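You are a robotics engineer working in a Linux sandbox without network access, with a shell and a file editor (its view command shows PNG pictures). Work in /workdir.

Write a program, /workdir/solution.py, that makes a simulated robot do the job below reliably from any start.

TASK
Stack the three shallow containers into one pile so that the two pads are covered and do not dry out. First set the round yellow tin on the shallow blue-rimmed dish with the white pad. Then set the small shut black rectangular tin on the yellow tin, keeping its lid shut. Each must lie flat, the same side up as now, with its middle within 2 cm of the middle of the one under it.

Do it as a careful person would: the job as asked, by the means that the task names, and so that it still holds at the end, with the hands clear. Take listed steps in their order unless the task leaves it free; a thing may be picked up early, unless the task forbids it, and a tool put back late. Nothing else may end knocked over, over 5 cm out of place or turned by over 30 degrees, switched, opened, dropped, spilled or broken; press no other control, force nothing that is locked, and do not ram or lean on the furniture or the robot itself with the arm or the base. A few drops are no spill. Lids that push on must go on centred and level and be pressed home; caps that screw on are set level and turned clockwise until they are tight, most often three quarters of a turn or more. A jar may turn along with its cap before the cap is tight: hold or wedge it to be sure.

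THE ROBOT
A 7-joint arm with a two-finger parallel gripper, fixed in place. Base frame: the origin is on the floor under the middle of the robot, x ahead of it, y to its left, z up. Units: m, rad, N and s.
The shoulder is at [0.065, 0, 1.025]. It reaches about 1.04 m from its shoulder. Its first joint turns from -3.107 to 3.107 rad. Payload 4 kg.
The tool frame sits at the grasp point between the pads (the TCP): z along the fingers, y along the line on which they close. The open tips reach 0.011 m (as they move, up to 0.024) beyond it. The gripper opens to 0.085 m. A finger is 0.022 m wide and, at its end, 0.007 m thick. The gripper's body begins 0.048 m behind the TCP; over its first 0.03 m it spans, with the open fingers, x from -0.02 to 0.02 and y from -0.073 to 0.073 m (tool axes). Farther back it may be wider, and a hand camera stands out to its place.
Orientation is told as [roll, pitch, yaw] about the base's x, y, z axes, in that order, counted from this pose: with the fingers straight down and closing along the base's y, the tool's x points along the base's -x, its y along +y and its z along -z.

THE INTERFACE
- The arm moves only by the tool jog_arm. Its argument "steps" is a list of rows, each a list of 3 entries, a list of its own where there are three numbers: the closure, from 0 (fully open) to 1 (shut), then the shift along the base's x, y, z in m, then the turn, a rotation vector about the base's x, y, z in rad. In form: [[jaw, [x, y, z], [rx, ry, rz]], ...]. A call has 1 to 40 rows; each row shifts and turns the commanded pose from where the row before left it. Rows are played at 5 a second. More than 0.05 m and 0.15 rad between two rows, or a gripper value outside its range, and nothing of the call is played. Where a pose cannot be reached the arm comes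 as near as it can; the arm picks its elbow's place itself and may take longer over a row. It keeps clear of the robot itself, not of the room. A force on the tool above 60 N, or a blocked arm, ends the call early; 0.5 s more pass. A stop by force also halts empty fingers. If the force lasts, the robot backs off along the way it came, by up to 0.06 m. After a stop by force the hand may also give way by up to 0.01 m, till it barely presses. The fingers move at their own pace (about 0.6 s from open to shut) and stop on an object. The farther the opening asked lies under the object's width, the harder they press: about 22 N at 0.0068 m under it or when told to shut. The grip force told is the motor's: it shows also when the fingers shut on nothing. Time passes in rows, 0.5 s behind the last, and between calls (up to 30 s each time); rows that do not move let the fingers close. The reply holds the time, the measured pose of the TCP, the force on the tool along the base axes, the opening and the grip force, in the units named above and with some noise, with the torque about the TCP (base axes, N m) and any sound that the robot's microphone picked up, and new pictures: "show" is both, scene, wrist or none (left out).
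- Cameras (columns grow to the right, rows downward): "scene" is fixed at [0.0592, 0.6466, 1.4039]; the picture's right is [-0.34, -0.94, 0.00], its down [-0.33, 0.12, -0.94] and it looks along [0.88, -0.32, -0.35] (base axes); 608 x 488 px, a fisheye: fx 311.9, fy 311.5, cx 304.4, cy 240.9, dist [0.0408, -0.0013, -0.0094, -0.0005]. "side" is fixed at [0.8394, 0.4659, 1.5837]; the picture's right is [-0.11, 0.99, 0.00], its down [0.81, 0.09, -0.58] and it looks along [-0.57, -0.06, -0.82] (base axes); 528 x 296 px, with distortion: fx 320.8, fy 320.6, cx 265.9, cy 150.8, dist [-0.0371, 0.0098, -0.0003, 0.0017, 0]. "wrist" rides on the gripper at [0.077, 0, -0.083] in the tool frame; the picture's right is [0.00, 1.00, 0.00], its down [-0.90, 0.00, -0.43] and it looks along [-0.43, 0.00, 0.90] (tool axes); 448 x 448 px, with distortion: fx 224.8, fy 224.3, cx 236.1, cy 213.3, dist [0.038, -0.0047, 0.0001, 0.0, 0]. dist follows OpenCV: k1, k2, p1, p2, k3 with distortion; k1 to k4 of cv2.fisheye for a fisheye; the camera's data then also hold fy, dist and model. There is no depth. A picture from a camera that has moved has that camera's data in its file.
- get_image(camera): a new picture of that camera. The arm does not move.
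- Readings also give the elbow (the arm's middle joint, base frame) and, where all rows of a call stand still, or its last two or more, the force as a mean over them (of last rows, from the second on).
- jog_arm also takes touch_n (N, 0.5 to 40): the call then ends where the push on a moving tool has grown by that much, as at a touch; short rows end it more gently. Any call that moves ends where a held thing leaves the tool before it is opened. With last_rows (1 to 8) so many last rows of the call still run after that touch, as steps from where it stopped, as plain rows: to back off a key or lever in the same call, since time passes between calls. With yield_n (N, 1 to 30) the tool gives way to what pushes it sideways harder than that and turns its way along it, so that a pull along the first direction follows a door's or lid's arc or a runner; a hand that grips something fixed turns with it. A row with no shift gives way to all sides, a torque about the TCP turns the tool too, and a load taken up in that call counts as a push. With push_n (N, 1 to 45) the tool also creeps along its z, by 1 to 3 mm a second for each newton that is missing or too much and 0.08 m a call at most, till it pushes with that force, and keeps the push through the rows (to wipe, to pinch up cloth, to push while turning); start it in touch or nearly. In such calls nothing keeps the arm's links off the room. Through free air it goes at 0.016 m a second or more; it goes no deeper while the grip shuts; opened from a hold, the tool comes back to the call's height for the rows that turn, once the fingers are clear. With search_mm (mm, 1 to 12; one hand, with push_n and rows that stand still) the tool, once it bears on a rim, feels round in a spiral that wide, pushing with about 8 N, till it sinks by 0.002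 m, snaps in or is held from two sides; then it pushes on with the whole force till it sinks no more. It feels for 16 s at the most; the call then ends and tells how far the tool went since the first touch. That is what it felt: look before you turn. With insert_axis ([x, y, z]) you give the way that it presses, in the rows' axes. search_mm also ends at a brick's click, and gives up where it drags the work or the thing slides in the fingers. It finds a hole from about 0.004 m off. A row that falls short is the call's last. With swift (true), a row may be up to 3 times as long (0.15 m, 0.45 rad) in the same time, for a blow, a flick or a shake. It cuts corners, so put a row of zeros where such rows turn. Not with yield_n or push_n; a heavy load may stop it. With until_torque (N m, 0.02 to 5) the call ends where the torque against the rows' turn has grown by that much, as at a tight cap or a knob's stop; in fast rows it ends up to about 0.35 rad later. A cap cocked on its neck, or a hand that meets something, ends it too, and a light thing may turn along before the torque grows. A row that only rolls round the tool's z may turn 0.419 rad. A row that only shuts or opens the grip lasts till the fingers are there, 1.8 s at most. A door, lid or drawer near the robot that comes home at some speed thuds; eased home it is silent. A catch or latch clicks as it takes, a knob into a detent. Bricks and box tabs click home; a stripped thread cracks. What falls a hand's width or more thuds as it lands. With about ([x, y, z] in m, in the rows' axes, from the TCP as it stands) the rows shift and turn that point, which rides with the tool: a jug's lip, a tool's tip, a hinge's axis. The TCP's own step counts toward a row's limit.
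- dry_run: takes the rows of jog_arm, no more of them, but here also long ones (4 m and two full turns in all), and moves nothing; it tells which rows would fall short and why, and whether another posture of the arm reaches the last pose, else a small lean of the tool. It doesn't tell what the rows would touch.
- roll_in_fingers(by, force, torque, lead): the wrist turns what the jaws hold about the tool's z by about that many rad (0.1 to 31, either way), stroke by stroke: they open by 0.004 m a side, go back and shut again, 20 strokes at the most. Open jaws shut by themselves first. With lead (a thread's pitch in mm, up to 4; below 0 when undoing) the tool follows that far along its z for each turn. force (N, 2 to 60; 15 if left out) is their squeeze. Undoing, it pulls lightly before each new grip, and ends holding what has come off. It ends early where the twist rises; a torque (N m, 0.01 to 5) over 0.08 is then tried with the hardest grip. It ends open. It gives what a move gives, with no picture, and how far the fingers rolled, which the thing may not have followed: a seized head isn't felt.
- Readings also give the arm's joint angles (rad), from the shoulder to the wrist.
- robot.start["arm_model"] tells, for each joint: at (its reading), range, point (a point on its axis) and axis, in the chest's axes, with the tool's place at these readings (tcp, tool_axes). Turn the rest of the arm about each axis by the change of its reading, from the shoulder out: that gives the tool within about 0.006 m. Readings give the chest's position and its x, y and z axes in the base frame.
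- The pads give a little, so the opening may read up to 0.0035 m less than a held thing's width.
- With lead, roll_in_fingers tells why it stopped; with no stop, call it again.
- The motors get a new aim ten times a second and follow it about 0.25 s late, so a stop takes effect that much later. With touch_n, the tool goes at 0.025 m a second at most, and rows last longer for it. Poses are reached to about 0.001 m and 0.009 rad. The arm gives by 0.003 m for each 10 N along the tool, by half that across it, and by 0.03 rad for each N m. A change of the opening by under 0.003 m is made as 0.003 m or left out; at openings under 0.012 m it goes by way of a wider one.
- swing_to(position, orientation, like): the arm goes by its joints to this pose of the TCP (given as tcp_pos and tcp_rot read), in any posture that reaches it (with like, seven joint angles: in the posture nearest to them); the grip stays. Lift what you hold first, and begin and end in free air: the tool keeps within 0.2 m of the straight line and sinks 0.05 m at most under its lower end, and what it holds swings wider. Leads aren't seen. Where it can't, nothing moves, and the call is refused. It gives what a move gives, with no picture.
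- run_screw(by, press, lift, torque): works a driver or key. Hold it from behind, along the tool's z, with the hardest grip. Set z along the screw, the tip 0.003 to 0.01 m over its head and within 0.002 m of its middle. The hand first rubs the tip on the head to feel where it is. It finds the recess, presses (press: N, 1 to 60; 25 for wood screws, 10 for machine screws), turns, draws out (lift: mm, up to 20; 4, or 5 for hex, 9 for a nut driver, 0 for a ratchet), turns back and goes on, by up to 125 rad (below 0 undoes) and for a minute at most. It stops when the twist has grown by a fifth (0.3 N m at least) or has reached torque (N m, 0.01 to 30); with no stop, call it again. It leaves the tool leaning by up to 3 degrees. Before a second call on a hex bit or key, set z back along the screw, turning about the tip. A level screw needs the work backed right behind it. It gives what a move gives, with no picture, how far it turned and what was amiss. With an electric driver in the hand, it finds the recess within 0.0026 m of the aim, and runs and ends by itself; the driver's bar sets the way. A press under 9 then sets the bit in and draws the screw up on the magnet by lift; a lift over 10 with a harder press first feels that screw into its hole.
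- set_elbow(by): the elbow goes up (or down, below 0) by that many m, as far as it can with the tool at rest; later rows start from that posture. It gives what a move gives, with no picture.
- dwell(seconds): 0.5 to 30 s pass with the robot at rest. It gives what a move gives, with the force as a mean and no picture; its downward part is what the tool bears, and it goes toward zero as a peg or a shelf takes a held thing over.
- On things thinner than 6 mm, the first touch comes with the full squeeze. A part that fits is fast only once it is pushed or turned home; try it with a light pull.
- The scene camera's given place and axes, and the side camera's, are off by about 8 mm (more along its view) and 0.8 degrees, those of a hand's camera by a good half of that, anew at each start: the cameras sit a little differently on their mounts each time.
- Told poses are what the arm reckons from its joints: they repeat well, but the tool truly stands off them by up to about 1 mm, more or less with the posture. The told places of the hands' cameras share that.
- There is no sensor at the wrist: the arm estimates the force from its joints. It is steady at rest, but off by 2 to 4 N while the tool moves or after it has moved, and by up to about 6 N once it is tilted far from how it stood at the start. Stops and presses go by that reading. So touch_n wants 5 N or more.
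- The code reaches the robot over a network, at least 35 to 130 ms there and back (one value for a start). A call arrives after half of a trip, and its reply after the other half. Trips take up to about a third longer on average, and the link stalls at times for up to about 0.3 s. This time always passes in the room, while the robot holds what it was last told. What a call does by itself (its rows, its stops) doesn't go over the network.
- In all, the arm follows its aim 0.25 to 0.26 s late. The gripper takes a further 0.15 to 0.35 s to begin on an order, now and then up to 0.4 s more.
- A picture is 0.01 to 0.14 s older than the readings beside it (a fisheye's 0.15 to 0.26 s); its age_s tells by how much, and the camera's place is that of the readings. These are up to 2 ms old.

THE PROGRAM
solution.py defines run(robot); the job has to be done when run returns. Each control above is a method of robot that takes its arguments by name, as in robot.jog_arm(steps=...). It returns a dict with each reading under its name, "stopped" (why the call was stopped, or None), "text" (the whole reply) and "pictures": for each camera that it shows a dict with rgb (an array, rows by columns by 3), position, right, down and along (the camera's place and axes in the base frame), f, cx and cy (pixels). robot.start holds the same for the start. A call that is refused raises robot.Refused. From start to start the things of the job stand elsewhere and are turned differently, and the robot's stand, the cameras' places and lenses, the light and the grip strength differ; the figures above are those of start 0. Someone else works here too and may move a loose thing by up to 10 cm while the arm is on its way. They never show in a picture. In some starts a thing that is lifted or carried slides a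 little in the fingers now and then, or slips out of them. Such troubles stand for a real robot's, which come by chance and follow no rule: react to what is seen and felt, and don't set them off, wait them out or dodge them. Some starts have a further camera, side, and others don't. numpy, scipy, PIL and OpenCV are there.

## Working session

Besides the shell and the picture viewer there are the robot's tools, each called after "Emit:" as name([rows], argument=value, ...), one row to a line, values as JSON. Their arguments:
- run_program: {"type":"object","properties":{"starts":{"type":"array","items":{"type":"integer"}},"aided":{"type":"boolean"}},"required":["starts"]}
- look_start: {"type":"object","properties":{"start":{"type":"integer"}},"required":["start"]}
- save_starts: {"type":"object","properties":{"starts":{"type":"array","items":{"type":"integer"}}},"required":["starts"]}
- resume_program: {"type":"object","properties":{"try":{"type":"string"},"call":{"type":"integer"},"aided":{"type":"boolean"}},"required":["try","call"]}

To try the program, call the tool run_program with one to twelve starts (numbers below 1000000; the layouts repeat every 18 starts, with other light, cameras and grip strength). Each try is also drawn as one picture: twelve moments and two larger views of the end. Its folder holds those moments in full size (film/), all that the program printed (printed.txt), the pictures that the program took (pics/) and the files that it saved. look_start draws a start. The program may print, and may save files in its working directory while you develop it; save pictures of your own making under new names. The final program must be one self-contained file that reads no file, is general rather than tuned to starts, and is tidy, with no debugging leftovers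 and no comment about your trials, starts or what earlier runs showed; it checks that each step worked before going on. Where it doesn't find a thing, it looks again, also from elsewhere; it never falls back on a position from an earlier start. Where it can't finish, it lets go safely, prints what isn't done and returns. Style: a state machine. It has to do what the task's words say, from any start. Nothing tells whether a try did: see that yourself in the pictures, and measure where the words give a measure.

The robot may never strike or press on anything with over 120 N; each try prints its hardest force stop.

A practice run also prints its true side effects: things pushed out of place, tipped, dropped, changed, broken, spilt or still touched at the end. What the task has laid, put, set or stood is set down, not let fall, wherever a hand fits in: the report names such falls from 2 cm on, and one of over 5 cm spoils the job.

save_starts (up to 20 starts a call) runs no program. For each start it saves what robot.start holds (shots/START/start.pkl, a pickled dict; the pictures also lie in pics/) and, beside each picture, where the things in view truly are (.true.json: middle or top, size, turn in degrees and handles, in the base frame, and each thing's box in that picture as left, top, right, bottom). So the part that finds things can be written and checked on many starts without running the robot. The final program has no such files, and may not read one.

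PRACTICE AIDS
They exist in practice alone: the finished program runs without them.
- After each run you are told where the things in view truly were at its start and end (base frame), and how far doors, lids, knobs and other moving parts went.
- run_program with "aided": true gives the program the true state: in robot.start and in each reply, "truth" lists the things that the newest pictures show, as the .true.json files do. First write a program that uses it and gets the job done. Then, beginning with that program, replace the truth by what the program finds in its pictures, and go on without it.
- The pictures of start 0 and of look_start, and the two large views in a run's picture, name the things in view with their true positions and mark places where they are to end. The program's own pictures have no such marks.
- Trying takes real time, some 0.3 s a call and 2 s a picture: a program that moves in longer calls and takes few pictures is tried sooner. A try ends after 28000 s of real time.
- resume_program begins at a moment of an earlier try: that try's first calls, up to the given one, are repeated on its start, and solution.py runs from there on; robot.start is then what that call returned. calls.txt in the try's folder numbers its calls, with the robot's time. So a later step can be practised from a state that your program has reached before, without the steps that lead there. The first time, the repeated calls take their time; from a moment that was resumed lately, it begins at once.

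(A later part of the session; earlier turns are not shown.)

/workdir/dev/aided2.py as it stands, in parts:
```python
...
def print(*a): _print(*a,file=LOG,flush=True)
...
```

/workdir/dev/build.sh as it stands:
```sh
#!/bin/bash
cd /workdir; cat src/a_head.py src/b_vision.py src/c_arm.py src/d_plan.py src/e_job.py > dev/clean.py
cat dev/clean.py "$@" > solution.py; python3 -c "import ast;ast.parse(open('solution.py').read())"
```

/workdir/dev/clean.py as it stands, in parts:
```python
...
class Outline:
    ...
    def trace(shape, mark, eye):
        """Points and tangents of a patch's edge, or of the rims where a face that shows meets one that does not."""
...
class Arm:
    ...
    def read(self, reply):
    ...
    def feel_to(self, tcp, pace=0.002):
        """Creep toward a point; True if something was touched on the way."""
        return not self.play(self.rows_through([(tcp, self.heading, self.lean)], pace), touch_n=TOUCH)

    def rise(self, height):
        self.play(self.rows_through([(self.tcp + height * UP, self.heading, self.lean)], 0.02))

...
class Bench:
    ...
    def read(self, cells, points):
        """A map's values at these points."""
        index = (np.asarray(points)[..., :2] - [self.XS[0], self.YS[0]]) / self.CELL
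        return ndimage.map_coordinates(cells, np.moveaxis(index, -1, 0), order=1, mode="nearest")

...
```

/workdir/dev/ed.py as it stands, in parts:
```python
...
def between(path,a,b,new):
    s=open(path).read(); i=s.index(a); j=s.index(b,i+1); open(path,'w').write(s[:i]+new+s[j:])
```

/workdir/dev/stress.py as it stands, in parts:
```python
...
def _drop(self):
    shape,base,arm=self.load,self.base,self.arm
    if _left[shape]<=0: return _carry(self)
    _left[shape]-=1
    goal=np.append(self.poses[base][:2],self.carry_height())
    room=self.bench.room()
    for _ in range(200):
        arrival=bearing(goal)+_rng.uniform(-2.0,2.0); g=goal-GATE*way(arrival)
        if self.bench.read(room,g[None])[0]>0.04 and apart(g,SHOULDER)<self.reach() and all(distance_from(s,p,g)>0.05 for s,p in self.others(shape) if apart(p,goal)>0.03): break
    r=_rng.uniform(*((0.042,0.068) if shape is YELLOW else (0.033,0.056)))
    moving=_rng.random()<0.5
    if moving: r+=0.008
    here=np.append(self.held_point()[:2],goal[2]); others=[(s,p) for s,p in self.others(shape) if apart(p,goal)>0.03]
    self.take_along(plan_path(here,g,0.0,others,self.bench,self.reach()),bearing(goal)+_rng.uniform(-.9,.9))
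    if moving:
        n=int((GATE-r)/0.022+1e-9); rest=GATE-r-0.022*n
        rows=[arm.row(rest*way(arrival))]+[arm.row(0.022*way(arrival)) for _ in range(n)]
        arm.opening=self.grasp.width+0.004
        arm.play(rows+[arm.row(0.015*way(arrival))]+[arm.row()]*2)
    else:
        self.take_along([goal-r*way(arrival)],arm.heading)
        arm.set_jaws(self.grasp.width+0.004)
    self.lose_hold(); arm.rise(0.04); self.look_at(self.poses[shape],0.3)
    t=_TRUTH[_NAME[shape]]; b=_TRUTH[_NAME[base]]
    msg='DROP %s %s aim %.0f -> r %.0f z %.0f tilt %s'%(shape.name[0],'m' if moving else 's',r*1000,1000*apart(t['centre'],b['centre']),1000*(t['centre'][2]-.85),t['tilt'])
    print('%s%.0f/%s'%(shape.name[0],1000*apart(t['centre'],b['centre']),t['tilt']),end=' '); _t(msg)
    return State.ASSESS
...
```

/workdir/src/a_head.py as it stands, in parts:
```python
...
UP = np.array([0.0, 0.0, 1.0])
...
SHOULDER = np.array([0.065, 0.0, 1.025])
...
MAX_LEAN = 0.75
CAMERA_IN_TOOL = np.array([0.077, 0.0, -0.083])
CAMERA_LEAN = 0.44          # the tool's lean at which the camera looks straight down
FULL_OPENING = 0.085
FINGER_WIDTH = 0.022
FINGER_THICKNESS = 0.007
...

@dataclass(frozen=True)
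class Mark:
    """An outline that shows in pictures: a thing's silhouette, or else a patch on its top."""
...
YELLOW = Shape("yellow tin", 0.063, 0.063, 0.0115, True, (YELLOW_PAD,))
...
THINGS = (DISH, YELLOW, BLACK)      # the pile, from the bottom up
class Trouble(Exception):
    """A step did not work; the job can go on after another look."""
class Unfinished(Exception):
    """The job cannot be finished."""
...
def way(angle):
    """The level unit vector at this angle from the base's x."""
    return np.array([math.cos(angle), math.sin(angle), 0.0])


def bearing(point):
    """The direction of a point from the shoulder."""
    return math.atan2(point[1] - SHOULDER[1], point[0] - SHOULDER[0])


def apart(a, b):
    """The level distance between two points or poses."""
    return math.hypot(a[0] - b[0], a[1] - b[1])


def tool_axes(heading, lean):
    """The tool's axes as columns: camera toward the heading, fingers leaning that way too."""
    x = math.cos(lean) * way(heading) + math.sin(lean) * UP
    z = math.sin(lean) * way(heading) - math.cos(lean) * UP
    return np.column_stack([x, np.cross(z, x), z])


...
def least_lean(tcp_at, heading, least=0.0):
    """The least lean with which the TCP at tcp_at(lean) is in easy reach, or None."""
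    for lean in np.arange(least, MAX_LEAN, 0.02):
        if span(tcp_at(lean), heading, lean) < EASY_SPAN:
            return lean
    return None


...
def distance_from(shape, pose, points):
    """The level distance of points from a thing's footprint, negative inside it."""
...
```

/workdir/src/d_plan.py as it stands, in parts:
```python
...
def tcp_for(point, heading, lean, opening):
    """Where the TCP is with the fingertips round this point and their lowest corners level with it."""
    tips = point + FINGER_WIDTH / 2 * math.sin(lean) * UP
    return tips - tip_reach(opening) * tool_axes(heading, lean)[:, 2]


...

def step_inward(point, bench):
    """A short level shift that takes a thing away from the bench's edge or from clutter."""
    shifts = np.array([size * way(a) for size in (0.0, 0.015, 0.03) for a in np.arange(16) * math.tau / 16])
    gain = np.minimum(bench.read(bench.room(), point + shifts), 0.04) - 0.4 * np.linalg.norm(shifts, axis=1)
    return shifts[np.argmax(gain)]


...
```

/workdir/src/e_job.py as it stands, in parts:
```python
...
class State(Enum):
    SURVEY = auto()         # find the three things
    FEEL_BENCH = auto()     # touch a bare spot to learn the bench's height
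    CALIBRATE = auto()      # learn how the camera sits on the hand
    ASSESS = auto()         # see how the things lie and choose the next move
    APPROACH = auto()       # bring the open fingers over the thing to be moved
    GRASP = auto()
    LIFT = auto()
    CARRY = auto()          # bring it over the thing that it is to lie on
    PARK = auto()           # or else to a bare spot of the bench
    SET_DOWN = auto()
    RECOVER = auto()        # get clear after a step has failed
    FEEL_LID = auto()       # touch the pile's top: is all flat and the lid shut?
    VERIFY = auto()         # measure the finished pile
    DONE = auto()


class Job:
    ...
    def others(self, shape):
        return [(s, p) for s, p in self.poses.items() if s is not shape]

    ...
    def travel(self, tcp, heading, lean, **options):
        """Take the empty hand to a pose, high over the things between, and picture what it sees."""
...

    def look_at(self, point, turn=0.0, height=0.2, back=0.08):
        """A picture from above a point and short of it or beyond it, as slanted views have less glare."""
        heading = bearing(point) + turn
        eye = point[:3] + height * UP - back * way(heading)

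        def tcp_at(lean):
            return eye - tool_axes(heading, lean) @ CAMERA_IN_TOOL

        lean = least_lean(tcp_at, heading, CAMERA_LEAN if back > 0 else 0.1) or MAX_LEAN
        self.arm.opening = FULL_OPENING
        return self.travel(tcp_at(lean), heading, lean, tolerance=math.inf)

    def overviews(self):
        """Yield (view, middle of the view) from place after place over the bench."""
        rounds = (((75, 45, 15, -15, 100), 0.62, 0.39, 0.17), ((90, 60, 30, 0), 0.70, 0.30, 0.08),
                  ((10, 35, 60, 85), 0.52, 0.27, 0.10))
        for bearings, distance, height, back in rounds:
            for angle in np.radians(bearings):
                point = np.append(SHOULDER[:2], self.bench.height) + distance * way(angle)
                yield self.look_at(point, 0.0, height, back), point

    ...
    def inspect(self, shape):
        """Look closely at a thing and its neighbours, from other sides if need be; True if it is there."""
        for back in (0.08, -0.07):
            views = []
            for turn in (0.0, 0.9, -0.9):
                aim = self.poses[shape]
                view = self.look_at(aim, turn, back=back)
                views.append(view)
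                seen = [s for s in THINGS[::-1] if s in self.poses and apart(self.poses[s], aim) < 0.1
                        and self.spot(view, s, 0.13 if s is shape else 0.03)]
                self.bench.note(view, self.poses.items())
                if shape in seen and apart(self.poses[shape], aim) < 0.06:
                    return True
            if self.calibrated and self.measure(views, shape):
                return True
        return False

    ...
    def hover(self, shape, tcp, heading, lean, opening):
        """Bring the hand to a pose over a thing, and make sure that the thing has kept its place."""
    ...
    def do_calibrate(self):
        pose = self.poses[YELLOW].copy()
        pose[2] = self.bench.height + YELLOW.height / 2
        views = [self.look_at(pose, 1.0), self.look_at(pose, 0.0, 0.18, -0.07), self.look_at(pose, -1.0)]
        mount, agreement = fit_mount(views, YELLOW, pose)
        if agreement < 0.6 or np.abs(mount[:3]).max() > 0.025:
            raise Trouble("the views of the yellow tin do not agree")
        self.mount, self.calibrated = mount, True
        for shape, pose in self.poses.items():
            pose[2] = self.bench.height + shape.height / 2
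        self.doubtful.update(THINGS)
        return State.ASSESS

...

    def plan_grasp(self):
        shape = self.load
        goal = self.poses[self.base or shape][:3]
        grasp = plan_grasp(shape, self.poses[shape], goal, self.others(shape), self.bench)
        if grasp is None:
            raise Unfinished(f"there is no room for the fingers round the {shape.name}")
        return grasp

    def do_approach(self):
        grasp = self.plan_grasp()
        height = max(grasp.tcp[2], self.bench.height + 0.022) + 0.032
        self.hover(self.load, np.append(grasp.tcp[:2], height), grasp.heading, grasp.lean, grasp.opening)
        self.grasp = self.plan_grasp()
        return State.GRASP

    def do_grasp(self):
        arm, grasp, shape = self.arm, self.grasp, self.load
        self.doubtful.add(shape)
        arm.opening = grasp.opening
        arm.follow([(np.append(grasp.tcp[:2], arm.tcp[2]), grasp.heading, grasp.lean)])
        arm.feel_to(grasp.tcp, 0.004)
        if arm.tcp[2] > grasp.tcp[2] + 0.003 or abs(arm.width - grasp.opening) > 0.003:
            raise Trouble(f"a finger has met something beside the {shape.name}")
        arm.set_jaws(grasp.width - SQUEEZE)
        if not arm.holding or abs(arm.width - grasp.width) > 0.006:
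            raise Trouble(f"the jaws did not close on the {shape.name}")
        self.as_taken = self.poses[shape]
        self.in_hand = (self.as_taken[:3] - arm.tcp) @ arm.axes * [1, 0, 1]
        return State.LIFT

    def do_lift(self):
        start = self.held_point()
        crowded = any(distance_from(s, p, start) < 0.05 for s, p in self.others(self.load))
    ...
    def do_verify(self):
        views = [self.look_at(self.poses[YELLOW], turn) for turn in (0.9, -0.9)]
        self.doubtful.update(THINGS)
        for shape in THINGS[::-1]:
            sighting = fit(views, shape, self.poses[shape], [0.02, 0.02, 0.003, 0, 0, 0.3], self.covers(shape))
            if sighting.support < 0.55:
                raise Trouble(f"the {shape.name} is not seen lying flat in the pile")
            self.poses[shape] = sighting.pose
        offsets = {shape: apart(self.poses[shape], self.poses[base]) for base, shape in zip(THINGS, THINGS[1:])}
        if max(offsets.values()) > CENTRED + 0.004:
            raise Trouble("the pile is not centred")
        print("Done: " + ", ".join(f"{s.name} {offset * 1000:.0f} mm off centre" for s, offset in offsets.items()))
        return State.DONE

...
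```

```bash
cd /workdir && n=$(grep -n -m1 "arm was blocked" runs/008_start11/trace.txt | cut -d: -f1); sed -n "$((n-60)),$((n+22))p" runs/008_start11/trace.txt | grep "tcp\|==\|measure" | sed 's/gf.*q \[/q [/' | cut -c1-170; python3 - <<'E'
import pickle
s=pickle.load(open('/workdir/shots/0/start.pkl','rb'))
for j in s['arm_model']['joints'] if 'joints' in s['arm_model'] else []: print(j)
print({k:v for k,v in s['arm_model'].items() if k!='joints'})
E
```

```text
== 132.6 do_carry load=yellow tin base=blue-rimmed dish
    134.0 tcp [0.4368 0.3610 0.8953] h -31 l -0 w 0.0623 q [0.9, 0.6, 0.2, 1.5, -0.1, 1.0, -1.2]  
== 134.0 do_set_down load=yellow tin base=blue-rimmed dish
    136.7 tcp [0.4375 0.3615 0.8808] h -31 l 0 w 0.0623 q [0.9, 0.7, 0.2, 1.5, -0.1, 1.0, -1.2] stopped in row 9: the force on the tool changed by 
    138.3 tcp [0.4376 0.3615 0.8808] h -31 l 0 w 0.0797 q [0.9, 0.7, 0.2, 1.5, -0.1, 1.0, -1.2]  
    139.5 tcp [0.4373 0.3612 0.9214] h -31 l 0 w 0.0797 q [0.9, 0.6, 0.2, 1.4, -0.1, 1.1, -1.2]  
== 139.5 do_assess load=yellow tin base=blue-rimmed dish
    143.2 tcp [0.3557 0.2803 0.9590] h 44 l 25 w 0.0853 q [0.7, 0.1, -0.1, 2.2, 0.0, 0.4, -0.0]  
== 143.2 do_approach load=black tin base=yellow tin
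    147.1 tcp [0.6773 0.2732 0.9057] h 113 l 0 w 0.0592 q [0.3, 1.1, -0.3, 0.6, 0.3, 1.5, 1.5]  
grasp Grasp(tcp=array([0.67780363, 0.27432033, 0.87332306]), heading=1.9784970175589867, lean=np.float64(0.0), width=0.0435, opening=0.0595)
== 147.1 do_grasp load=black tin base=yellow tin
    148.2 tcp [0.6774 0.2747 0.9056] h 114 l -0 w 0.0592 q [0.3, 1.1, -0.3, 0.6, 0.3, 1.5, 1.5]  
    150.7 tcp [0.6781 0.2742 0.8732] h 114 l -0 w 0.0592 q [0.3, 1.1, -0.3, 0.7, 0.3, 1.4, 1.4]  
    152.3 tcp [0.6781 0.2742 0.8732] h 114 l -0 w 0.044 q [0.3, 1.1, -0.3, 0.7, 0.3, 1.4, 1.4]  
== 152.3 do_lift load=black tin base=yellow tin
    154.1 tcp [0.6778 0.2742 0.9084] h 114 l 0 w 0.044 q [0.3, 1.1, -0.3, 0.6, 0.3, 1.5, 1.5]  
    158.5 tcp [0.3818 0.4245 0.9097] h 34 l 0 w 0.044 q [0.9, 0.6, -0.1, 1.4, 0.1, 1.1, -0.4]  
    159.8 tcp [0.4136 0.3900 0.9104] h 34 l 0 w 0.044 q [0.8, 0.6, -0.1, 1.4, 0.0, 1.1, -0.3]  
    161.2 tcp [0.4135 0.3901 0.9104] h 34 l 0 w 0.048 q [0.8, 0.6, -0.1, 1.4, 0.0, 1.1, -0.3]  
    162.5 tcp [0.4132 0.3899 0.9500] h 34 l 0 w 0.048 q [0.8, 0.6, -0.1, 1.4, 0.0, 1.2, -0.3]  
    164.8 tcp [0.3666 0.2848 0.9594] h 65 l 25 w 0.0853 q [0.1, 0.2, -0.5, 2.1, -0.3, 0.5, 0.7]  
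== 164.8 do_assess load=black tin base=yellow tin
    166.5 tcp [0.3377 0.3032 0.9584] h 48 l 25 w 0.0853 q [0.7, 0.1, -0.2, 2.2, 0.0, 0.4, -0.0]  
    169.6 tcp [0.4337 0.2759 0.9590] h 99 l 25 w 0.0853 q [-0.1, 0.5, -0.7, 1.8, -0.2, 0.9, 1.4]  
    174.1 tcp [0.3143 0.3841 0.9599] h 6 l 25 w 0.0853 q [1.7, 0.3, 0.6, 1.9, 0.3, 0.8, -1.3] stopped in row 17: the arm was blocked (arm near t 
!! Trouble stopped in row 17: the arm was blocked (arm near the robot's body); the commanded pose is now the measured one
== 174.1 do_recover load=black tin base=yellow tin
== 174.1 do_assess load=black tin base=yellow tin
    176.7 tcp [0.3377 0.3032 0.9595] h 48 l 25 w 0.0853 q [0.9, 0.1, 0.1, 2.2, -0.1, 0.4, 0.1]  
    179.9 tcp [0.4344 0.2759 0.9583] h 99 l 25 w 0.0853 q [0.1, 0.4, -0.3, 1.8, -0.4, 0.9, 1.5]  
    184.8 tcp [0.3000 0.3954 0.9577] h -3 l 25 w 0.0853 q [1.7, 0.4, 0.5, 1.8, 0.3, 0.9, -1.5]  
{'at': [1.52629, 0.34959, -0.00122, 1.41808, 0.00227, 1.37183, 1.61443], 'range': [[-3.05433, 3.05433], [-2.19911, 2.19911], [-3.05433, 3.05433], [0.03491, 2.53073], [-3.05433, 3.05433], [-2.04204, 2.04204], [-3.05433, 3.05433]], 'point': [[0.06, 0.0, -0.1284], [0.0654, -0.0002, 0.0], [0.0749, 0.0715, 0.1977], [0.0718, 0.1437, 0.3953], [0.0743, 0.3482, 0.3545], [0.0786, 0.452, 0.3338], [0.0787, 0.4523, 0.1663]], 'axis': [[0.0, 0.0, 1.0], [-0.999, 0.0445, 0.0], [-0.0153, -0.3422, -0.9395], [-0.9991, 0.0433, 0.0004], [-0.0424, -0.9797, 0.1957], [-0.9991, 0.0429, -0.0018], [-0.0019, -0.0019, 1.0]], 'slides': [False, False, False, False, False, False, False], 'tcp': [0.079, 0.4526, 0.0243], 'tool_axes': [[-1.0, -0.0007, -0.0019], [-0.0007, 1.0, 0.0019], [0.0019, 0.0019, -1.0]]}
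```

```bash
cd /workdir && n=$(grep -n -m1 "tilt 90" runs/008_start9/trace.txt | cut -d: -f1); sed -n "$((n)),$((n+150))p" runs/008_start9/trace.txt | grep "==\|measure\|DROP\|in hand\|grasp G\|confirm" | cut -c1-170 | head -30; python3 - <<'E'
import re,glob,numpy as np
for run in sorted(glob.glob('/workdir/runs/00[678]_*')):
    Q=np.array([eval(m) for m in re.findall(r' q (\[.*?\])',open(run+'/trace.txt').read())])
    print(run[-10:],Q.min(0),Q.max(0))
E
```

```text
DROP b m aim 47 -> r 61 z 15 tilt 90
== 391.4 do_assess load=black tin base=yellow tin
   measure black tin False [0.4809 0.3971 0.8666 0 0 -84] tilt 0 truth [0.452, 0.397, 0.865] tilt 90 yaw -98.0 cpu 4.2
   measure black tin False [0.4809 0.3971 0.8666 0 0 -84] tilt 0 truth [0.452, 0.397, 0.865] tilt 90 yaw -98.0 cpu 4.7
   measure black tin True [0.4449 0.3975 0.8628 -10 -70 82] tilt 71 truth [0.452, 0.397, 0.865] tilt 90 yaw -98.0 cpu 4.6
== 443.6 do_approach load=black tin base=yellow tin
   confirm black tin False v1.00 s0.38 [0.4449 0.3975 0.8628 -10 -70 82] truth [0.452, 0.397, 0.865] tilt 90 yaw -98.0
   measure black tin True [0.4451 0.3976 0.8627 -10 -70 82] tilt 71 truth [0.452, 0.397, 0.865] tilt 90 yaw -98.0 cpu 4.7
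grasp Grasp(tcp=array([0.44509291, 0.39756466, 0.87314524]), heading=-0.13847271824849716, lean=np.float64(0.0), width=0.0435, opening=0.0595)
== 464.9 do_grasp load=black tin base=yellow tin
== 469.8 do_lift load=black tin base=yellow tin
   in hand v0.82 s0.42 [-0.2  0.  10.6] [0.4455 0.3978 0.9023 -10 -70 82] ([0.453, 0.397, 0.902], 89)
   in hand v0.83 s0.33 [-0.2  0.  10.6] [0.4842 0.4745 0.9007 61 -37 150] ([0.488, 0.481, 0.897], 87)
DROP b m aim 64 -> r 75 z 4 tilt 0
== 479.9 do_assess load=black tin base=yellow tin
06_start12 [ 0.1 -0.1 -0.4  0.6 -0.3  0.4 -1.5] [1.7 1.1 0.4 2.2 0.3 1.5 2.2]
006_start4 [ 0.3 -0.1 -0.1  0.5 -0.5  0.4 -1.2] [1.8 1.1 0.8 2.1 0.  1.4 1.6]
006_start6 [ 0.1 -0.1 -0.7  0.5 -0.2  0.4 -1.7] [1.7 1.1 0.3 2.1 0.5 1.6 2.3]
006_start8 [-0.3 -0.1 -1.   1.3 -0.3  0.4 -1.7] [1.7 0.8 0.4 2.2 0.5 1.6 1.7]
007_start0 [-0.2 -0.2 -0.9  0.6 -0.5  0.4 -1.4] [1.9 1.1 1.1 2.1 0.4 1.5 1.6]
07_start10 [ 0.1 -0.1 -0.2  0.3 -1.5  0.5 -1.2] [1.9 1.5 2.9 2.3 0.2 2.1 2.4]
07_start14 [ 0.1 -0.1 -0.4  0.6 -0.5  0.4 -1.3] [1.9 1.1 1.  2.2 0.1 1.4 1.8]
007_start5 [-0.2 -0.5 -0.8  0.5 -0.7  0.3 -1.7] [2.  1.1 1.1 2.3 0.7 1.5 1.9]
007_start7 [-0.4 -0.3 -1.1  0.5 -0.6  0.4 -1.6] [1.8 1.1 1.1 2.2 0.5 1.5 1.8]
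007_start8 [-0.5 -0.5 -1.1  1.2 -0.7  0.4 -1.8] [1.7 0.8 1.1 2.5 0.6 1.6 1.9]
08_start10 [ 0.  -0.1 -0.4  0.2 -0.5  0.5 -1.2] [1.9 1.2 0.8 1.9 0.  1.7 1.7]
08_start11 [-0.4 -0.1 -1.2  0.5 -0.7  0.4 -1.6] [1.8 1.1 1.1 2.2 0.6 1.5 2.5]
08_start13 [-1.6 -0.2 -2.6  0.5 -0.4  0.4 -1.9] [ 1.1  1.2 -0.4  2.2  1.   1.5  2.6]
008_start2 [-0.5 -0.3 -0.7  0.6 -0.7  0.4 -1.6] [2.  1.1 1.3 2.3 0.5 1.5 1.9]
008_start7 [-0.1 -0.1 -0.4  0.5 -0.7  0.4 -1.2] [1.9 1.1 1.3 2.2 0.1 1.5 1.8]
008_start9 [ 0.  -0.1 -0.5  0.5 -0.8  0.4 -1.3] [1.9 1.1 1.4 2.2 0.1 1.6 1.9]
```

```bash
cd /workdir && python3 - <<'E'
import sys; sys.path.insert(0,'dev'); from ed import *
J='src/e_job.py'; D='src/d_plan.py'
between(J,"    def look_at(","    def overviews",'''    def look_at(self, point, back, turn=0.0, height=0.2):
        """A picture from above a point and this far back from it, as slanted views have less glare."""
        heading = bearing(point) + turn
        eye = point[:3] + height * UP - min(back, apart(point, SHOULDER) - NEAREST_EYE) * way(heading)

        def tcp_at(lean):
            return eye - tool_axes(heading, lean) @ CAMERA_IN_TOOL

        lean = least_lean(tcp_at, heading, CAMERA_LEAN if back > 0 else 0.1) or MAX_LEAN
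        self.arm.opening = FULL_OPENING
        return self.travel(tcp_at(lean), heading, lean, tolerance=math.inf)

''')
sub(J,"self.look_at(point, 0.0, height, back), point","self.look_at(point, back, 0.0, height), point")
sub(J,"        for back in (0.08, -0.07):\n","        for back in viewing_sides(self.poses[shape]):\n")
sub(J,"self.look_at(aim, turn, back=back)","self.look_at(aim, back, turn)")
sub(J,"        views = [self.look_at(pose, 1.0), self.look_at(pose, 0.0, 0.18, -0.07), self.look_at(pose, -1.0)]\n",
"        easy, other = viewing_sides(pose)\n        views = [self.look_at(pose, easy, 1.0), self.look_at(pose, other, 0.0, 0.18), self.look_at(pose, easy, -1.0)]\n")
sub(J,"        views = [self.look_at(self.poses[YELLOW], turn) for turn in (0.9, -0.9)]\n",
"        pile = self.poses[YELLOW]\n        views = [self.look_at(pile, viewing_sides(pile)[0], turn) for turn in (0.7, -0.7)]\n")
sub('src/a_head.py',"FULL_OPENING = 0.085\n","NEAREST_EYE = 0.45          # a camera nearer to the shoulder than this folds the elbow too far\nFULL_OPENING = 0.085\n")
sub(D,"@dataclass\nclass Grasp:",'''def viewing_sides(point):
    """How far back from a point the camera goes: short of it and beyond it, the easier for the arm first."""
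    return (0.08, -0.07) if apart(point, SHOULDER) > 0.63 else (-0.07, 0.08)


@dataclass
class Grasp:''')
sub(D,"def step_inward(",'''def plan_nudge(shape, pose, others, bench):
    """Where shut fingers start and end a short push that gives a thing more room; or None."""
    room = bench.room()
    middle = np.append(pose[:2], bench.height + 0.002)
    options = []
    for angle in np.arange(24) * math.tau / 24:
        stroke = middle + np.outer(np.linspace(-shape.length / 2 - 0.022, 0.005, 8), way(angle))
        goal = middle + 0.035 * way(angle)
        if all(distance_from(s, p, stroke).min() > 0.013 for s, p in others) and bench.read(room, stroke).min() > 0:
            gap = min(distance_from(s, p, goal) for s, p in others)
            options.append((gap + 2 * min(bench.read(room, [goal])[0], 0.03) - 0.3 * apart(goal, SHOULDER), stroke))
    return max(options, key=lambda option: option[0])[1][[0, -1]] if options else None


def step_inward(''')
sub(J,"    GRASP = auto()\n","    NUDGE = auto()          # push it a little aside if they have no room\n    GRASP = auto()\n")
between(J,"    def plan_grasp(self):","    def do_grasp",'''    def plan_grasp(self):
        shape = self.load
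        return plan_grasp(shape, self.poses[shape], self.poses[self.base or shape][:3], self.others(shape), self.bench)

    def do_approach(self):
        grasp = self.plan_grasp()
        if grasp is None:
            return State.NUDGE
        height = max(grasp.tcp[2], self.bench.height + 0.022) + 0.032
        self.hover(self.load, np.append(grasp.tcp[:2], height), grasp.heading, grasp.lean, grasp.opening)
        self.grasp = self.plan_grasp() or grasp
        return State.GRASP

    def do_nudge(self):
        arm, shape = self.arm, self.load
        stroke = plan_nudge(shape, self.poses[shape], self.others(shape), self.bench)
        if stroke is None:
            raise Unfinished(f"there is no room for the fingers round the {shape.name}")
        heading = bearing(self.poses[shape])
        farthest = max(stroke, key=lambda point: apart(point, SHOULDER))
        lean = least_lean(lambda lean: tcp_for(farthest + 0.04 * UP, heading, lean, 0.0), heading)
        if lean is None:
            raise Unfinished(f"the {shape.name} is out of reach")
        start, end = (tcp_for(point, heading, lean, 0.0) for point in stroke)
        self.hover(shape, start + 0.04 * UP, heading, lean, 0.0)
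        self.doubtful.update(THINGS)
        if arm.feel_to(start, 0.004) or arm.feel_to(end, 0.004):
            raise Trouble(f"the fingers have met something firm beside the {shape.name}")
        arm.rise(0.03)
        return State.ASSESS

''')
sub('dev/stress.py',"self.look_at(self.poses[shape],0.3)","self.look_at(self.poses[shape],viewing_sides(self.poses[shape])[0],0.3)")
E
dev/build.sh dev/trace.py
```

```text
(no output)
```

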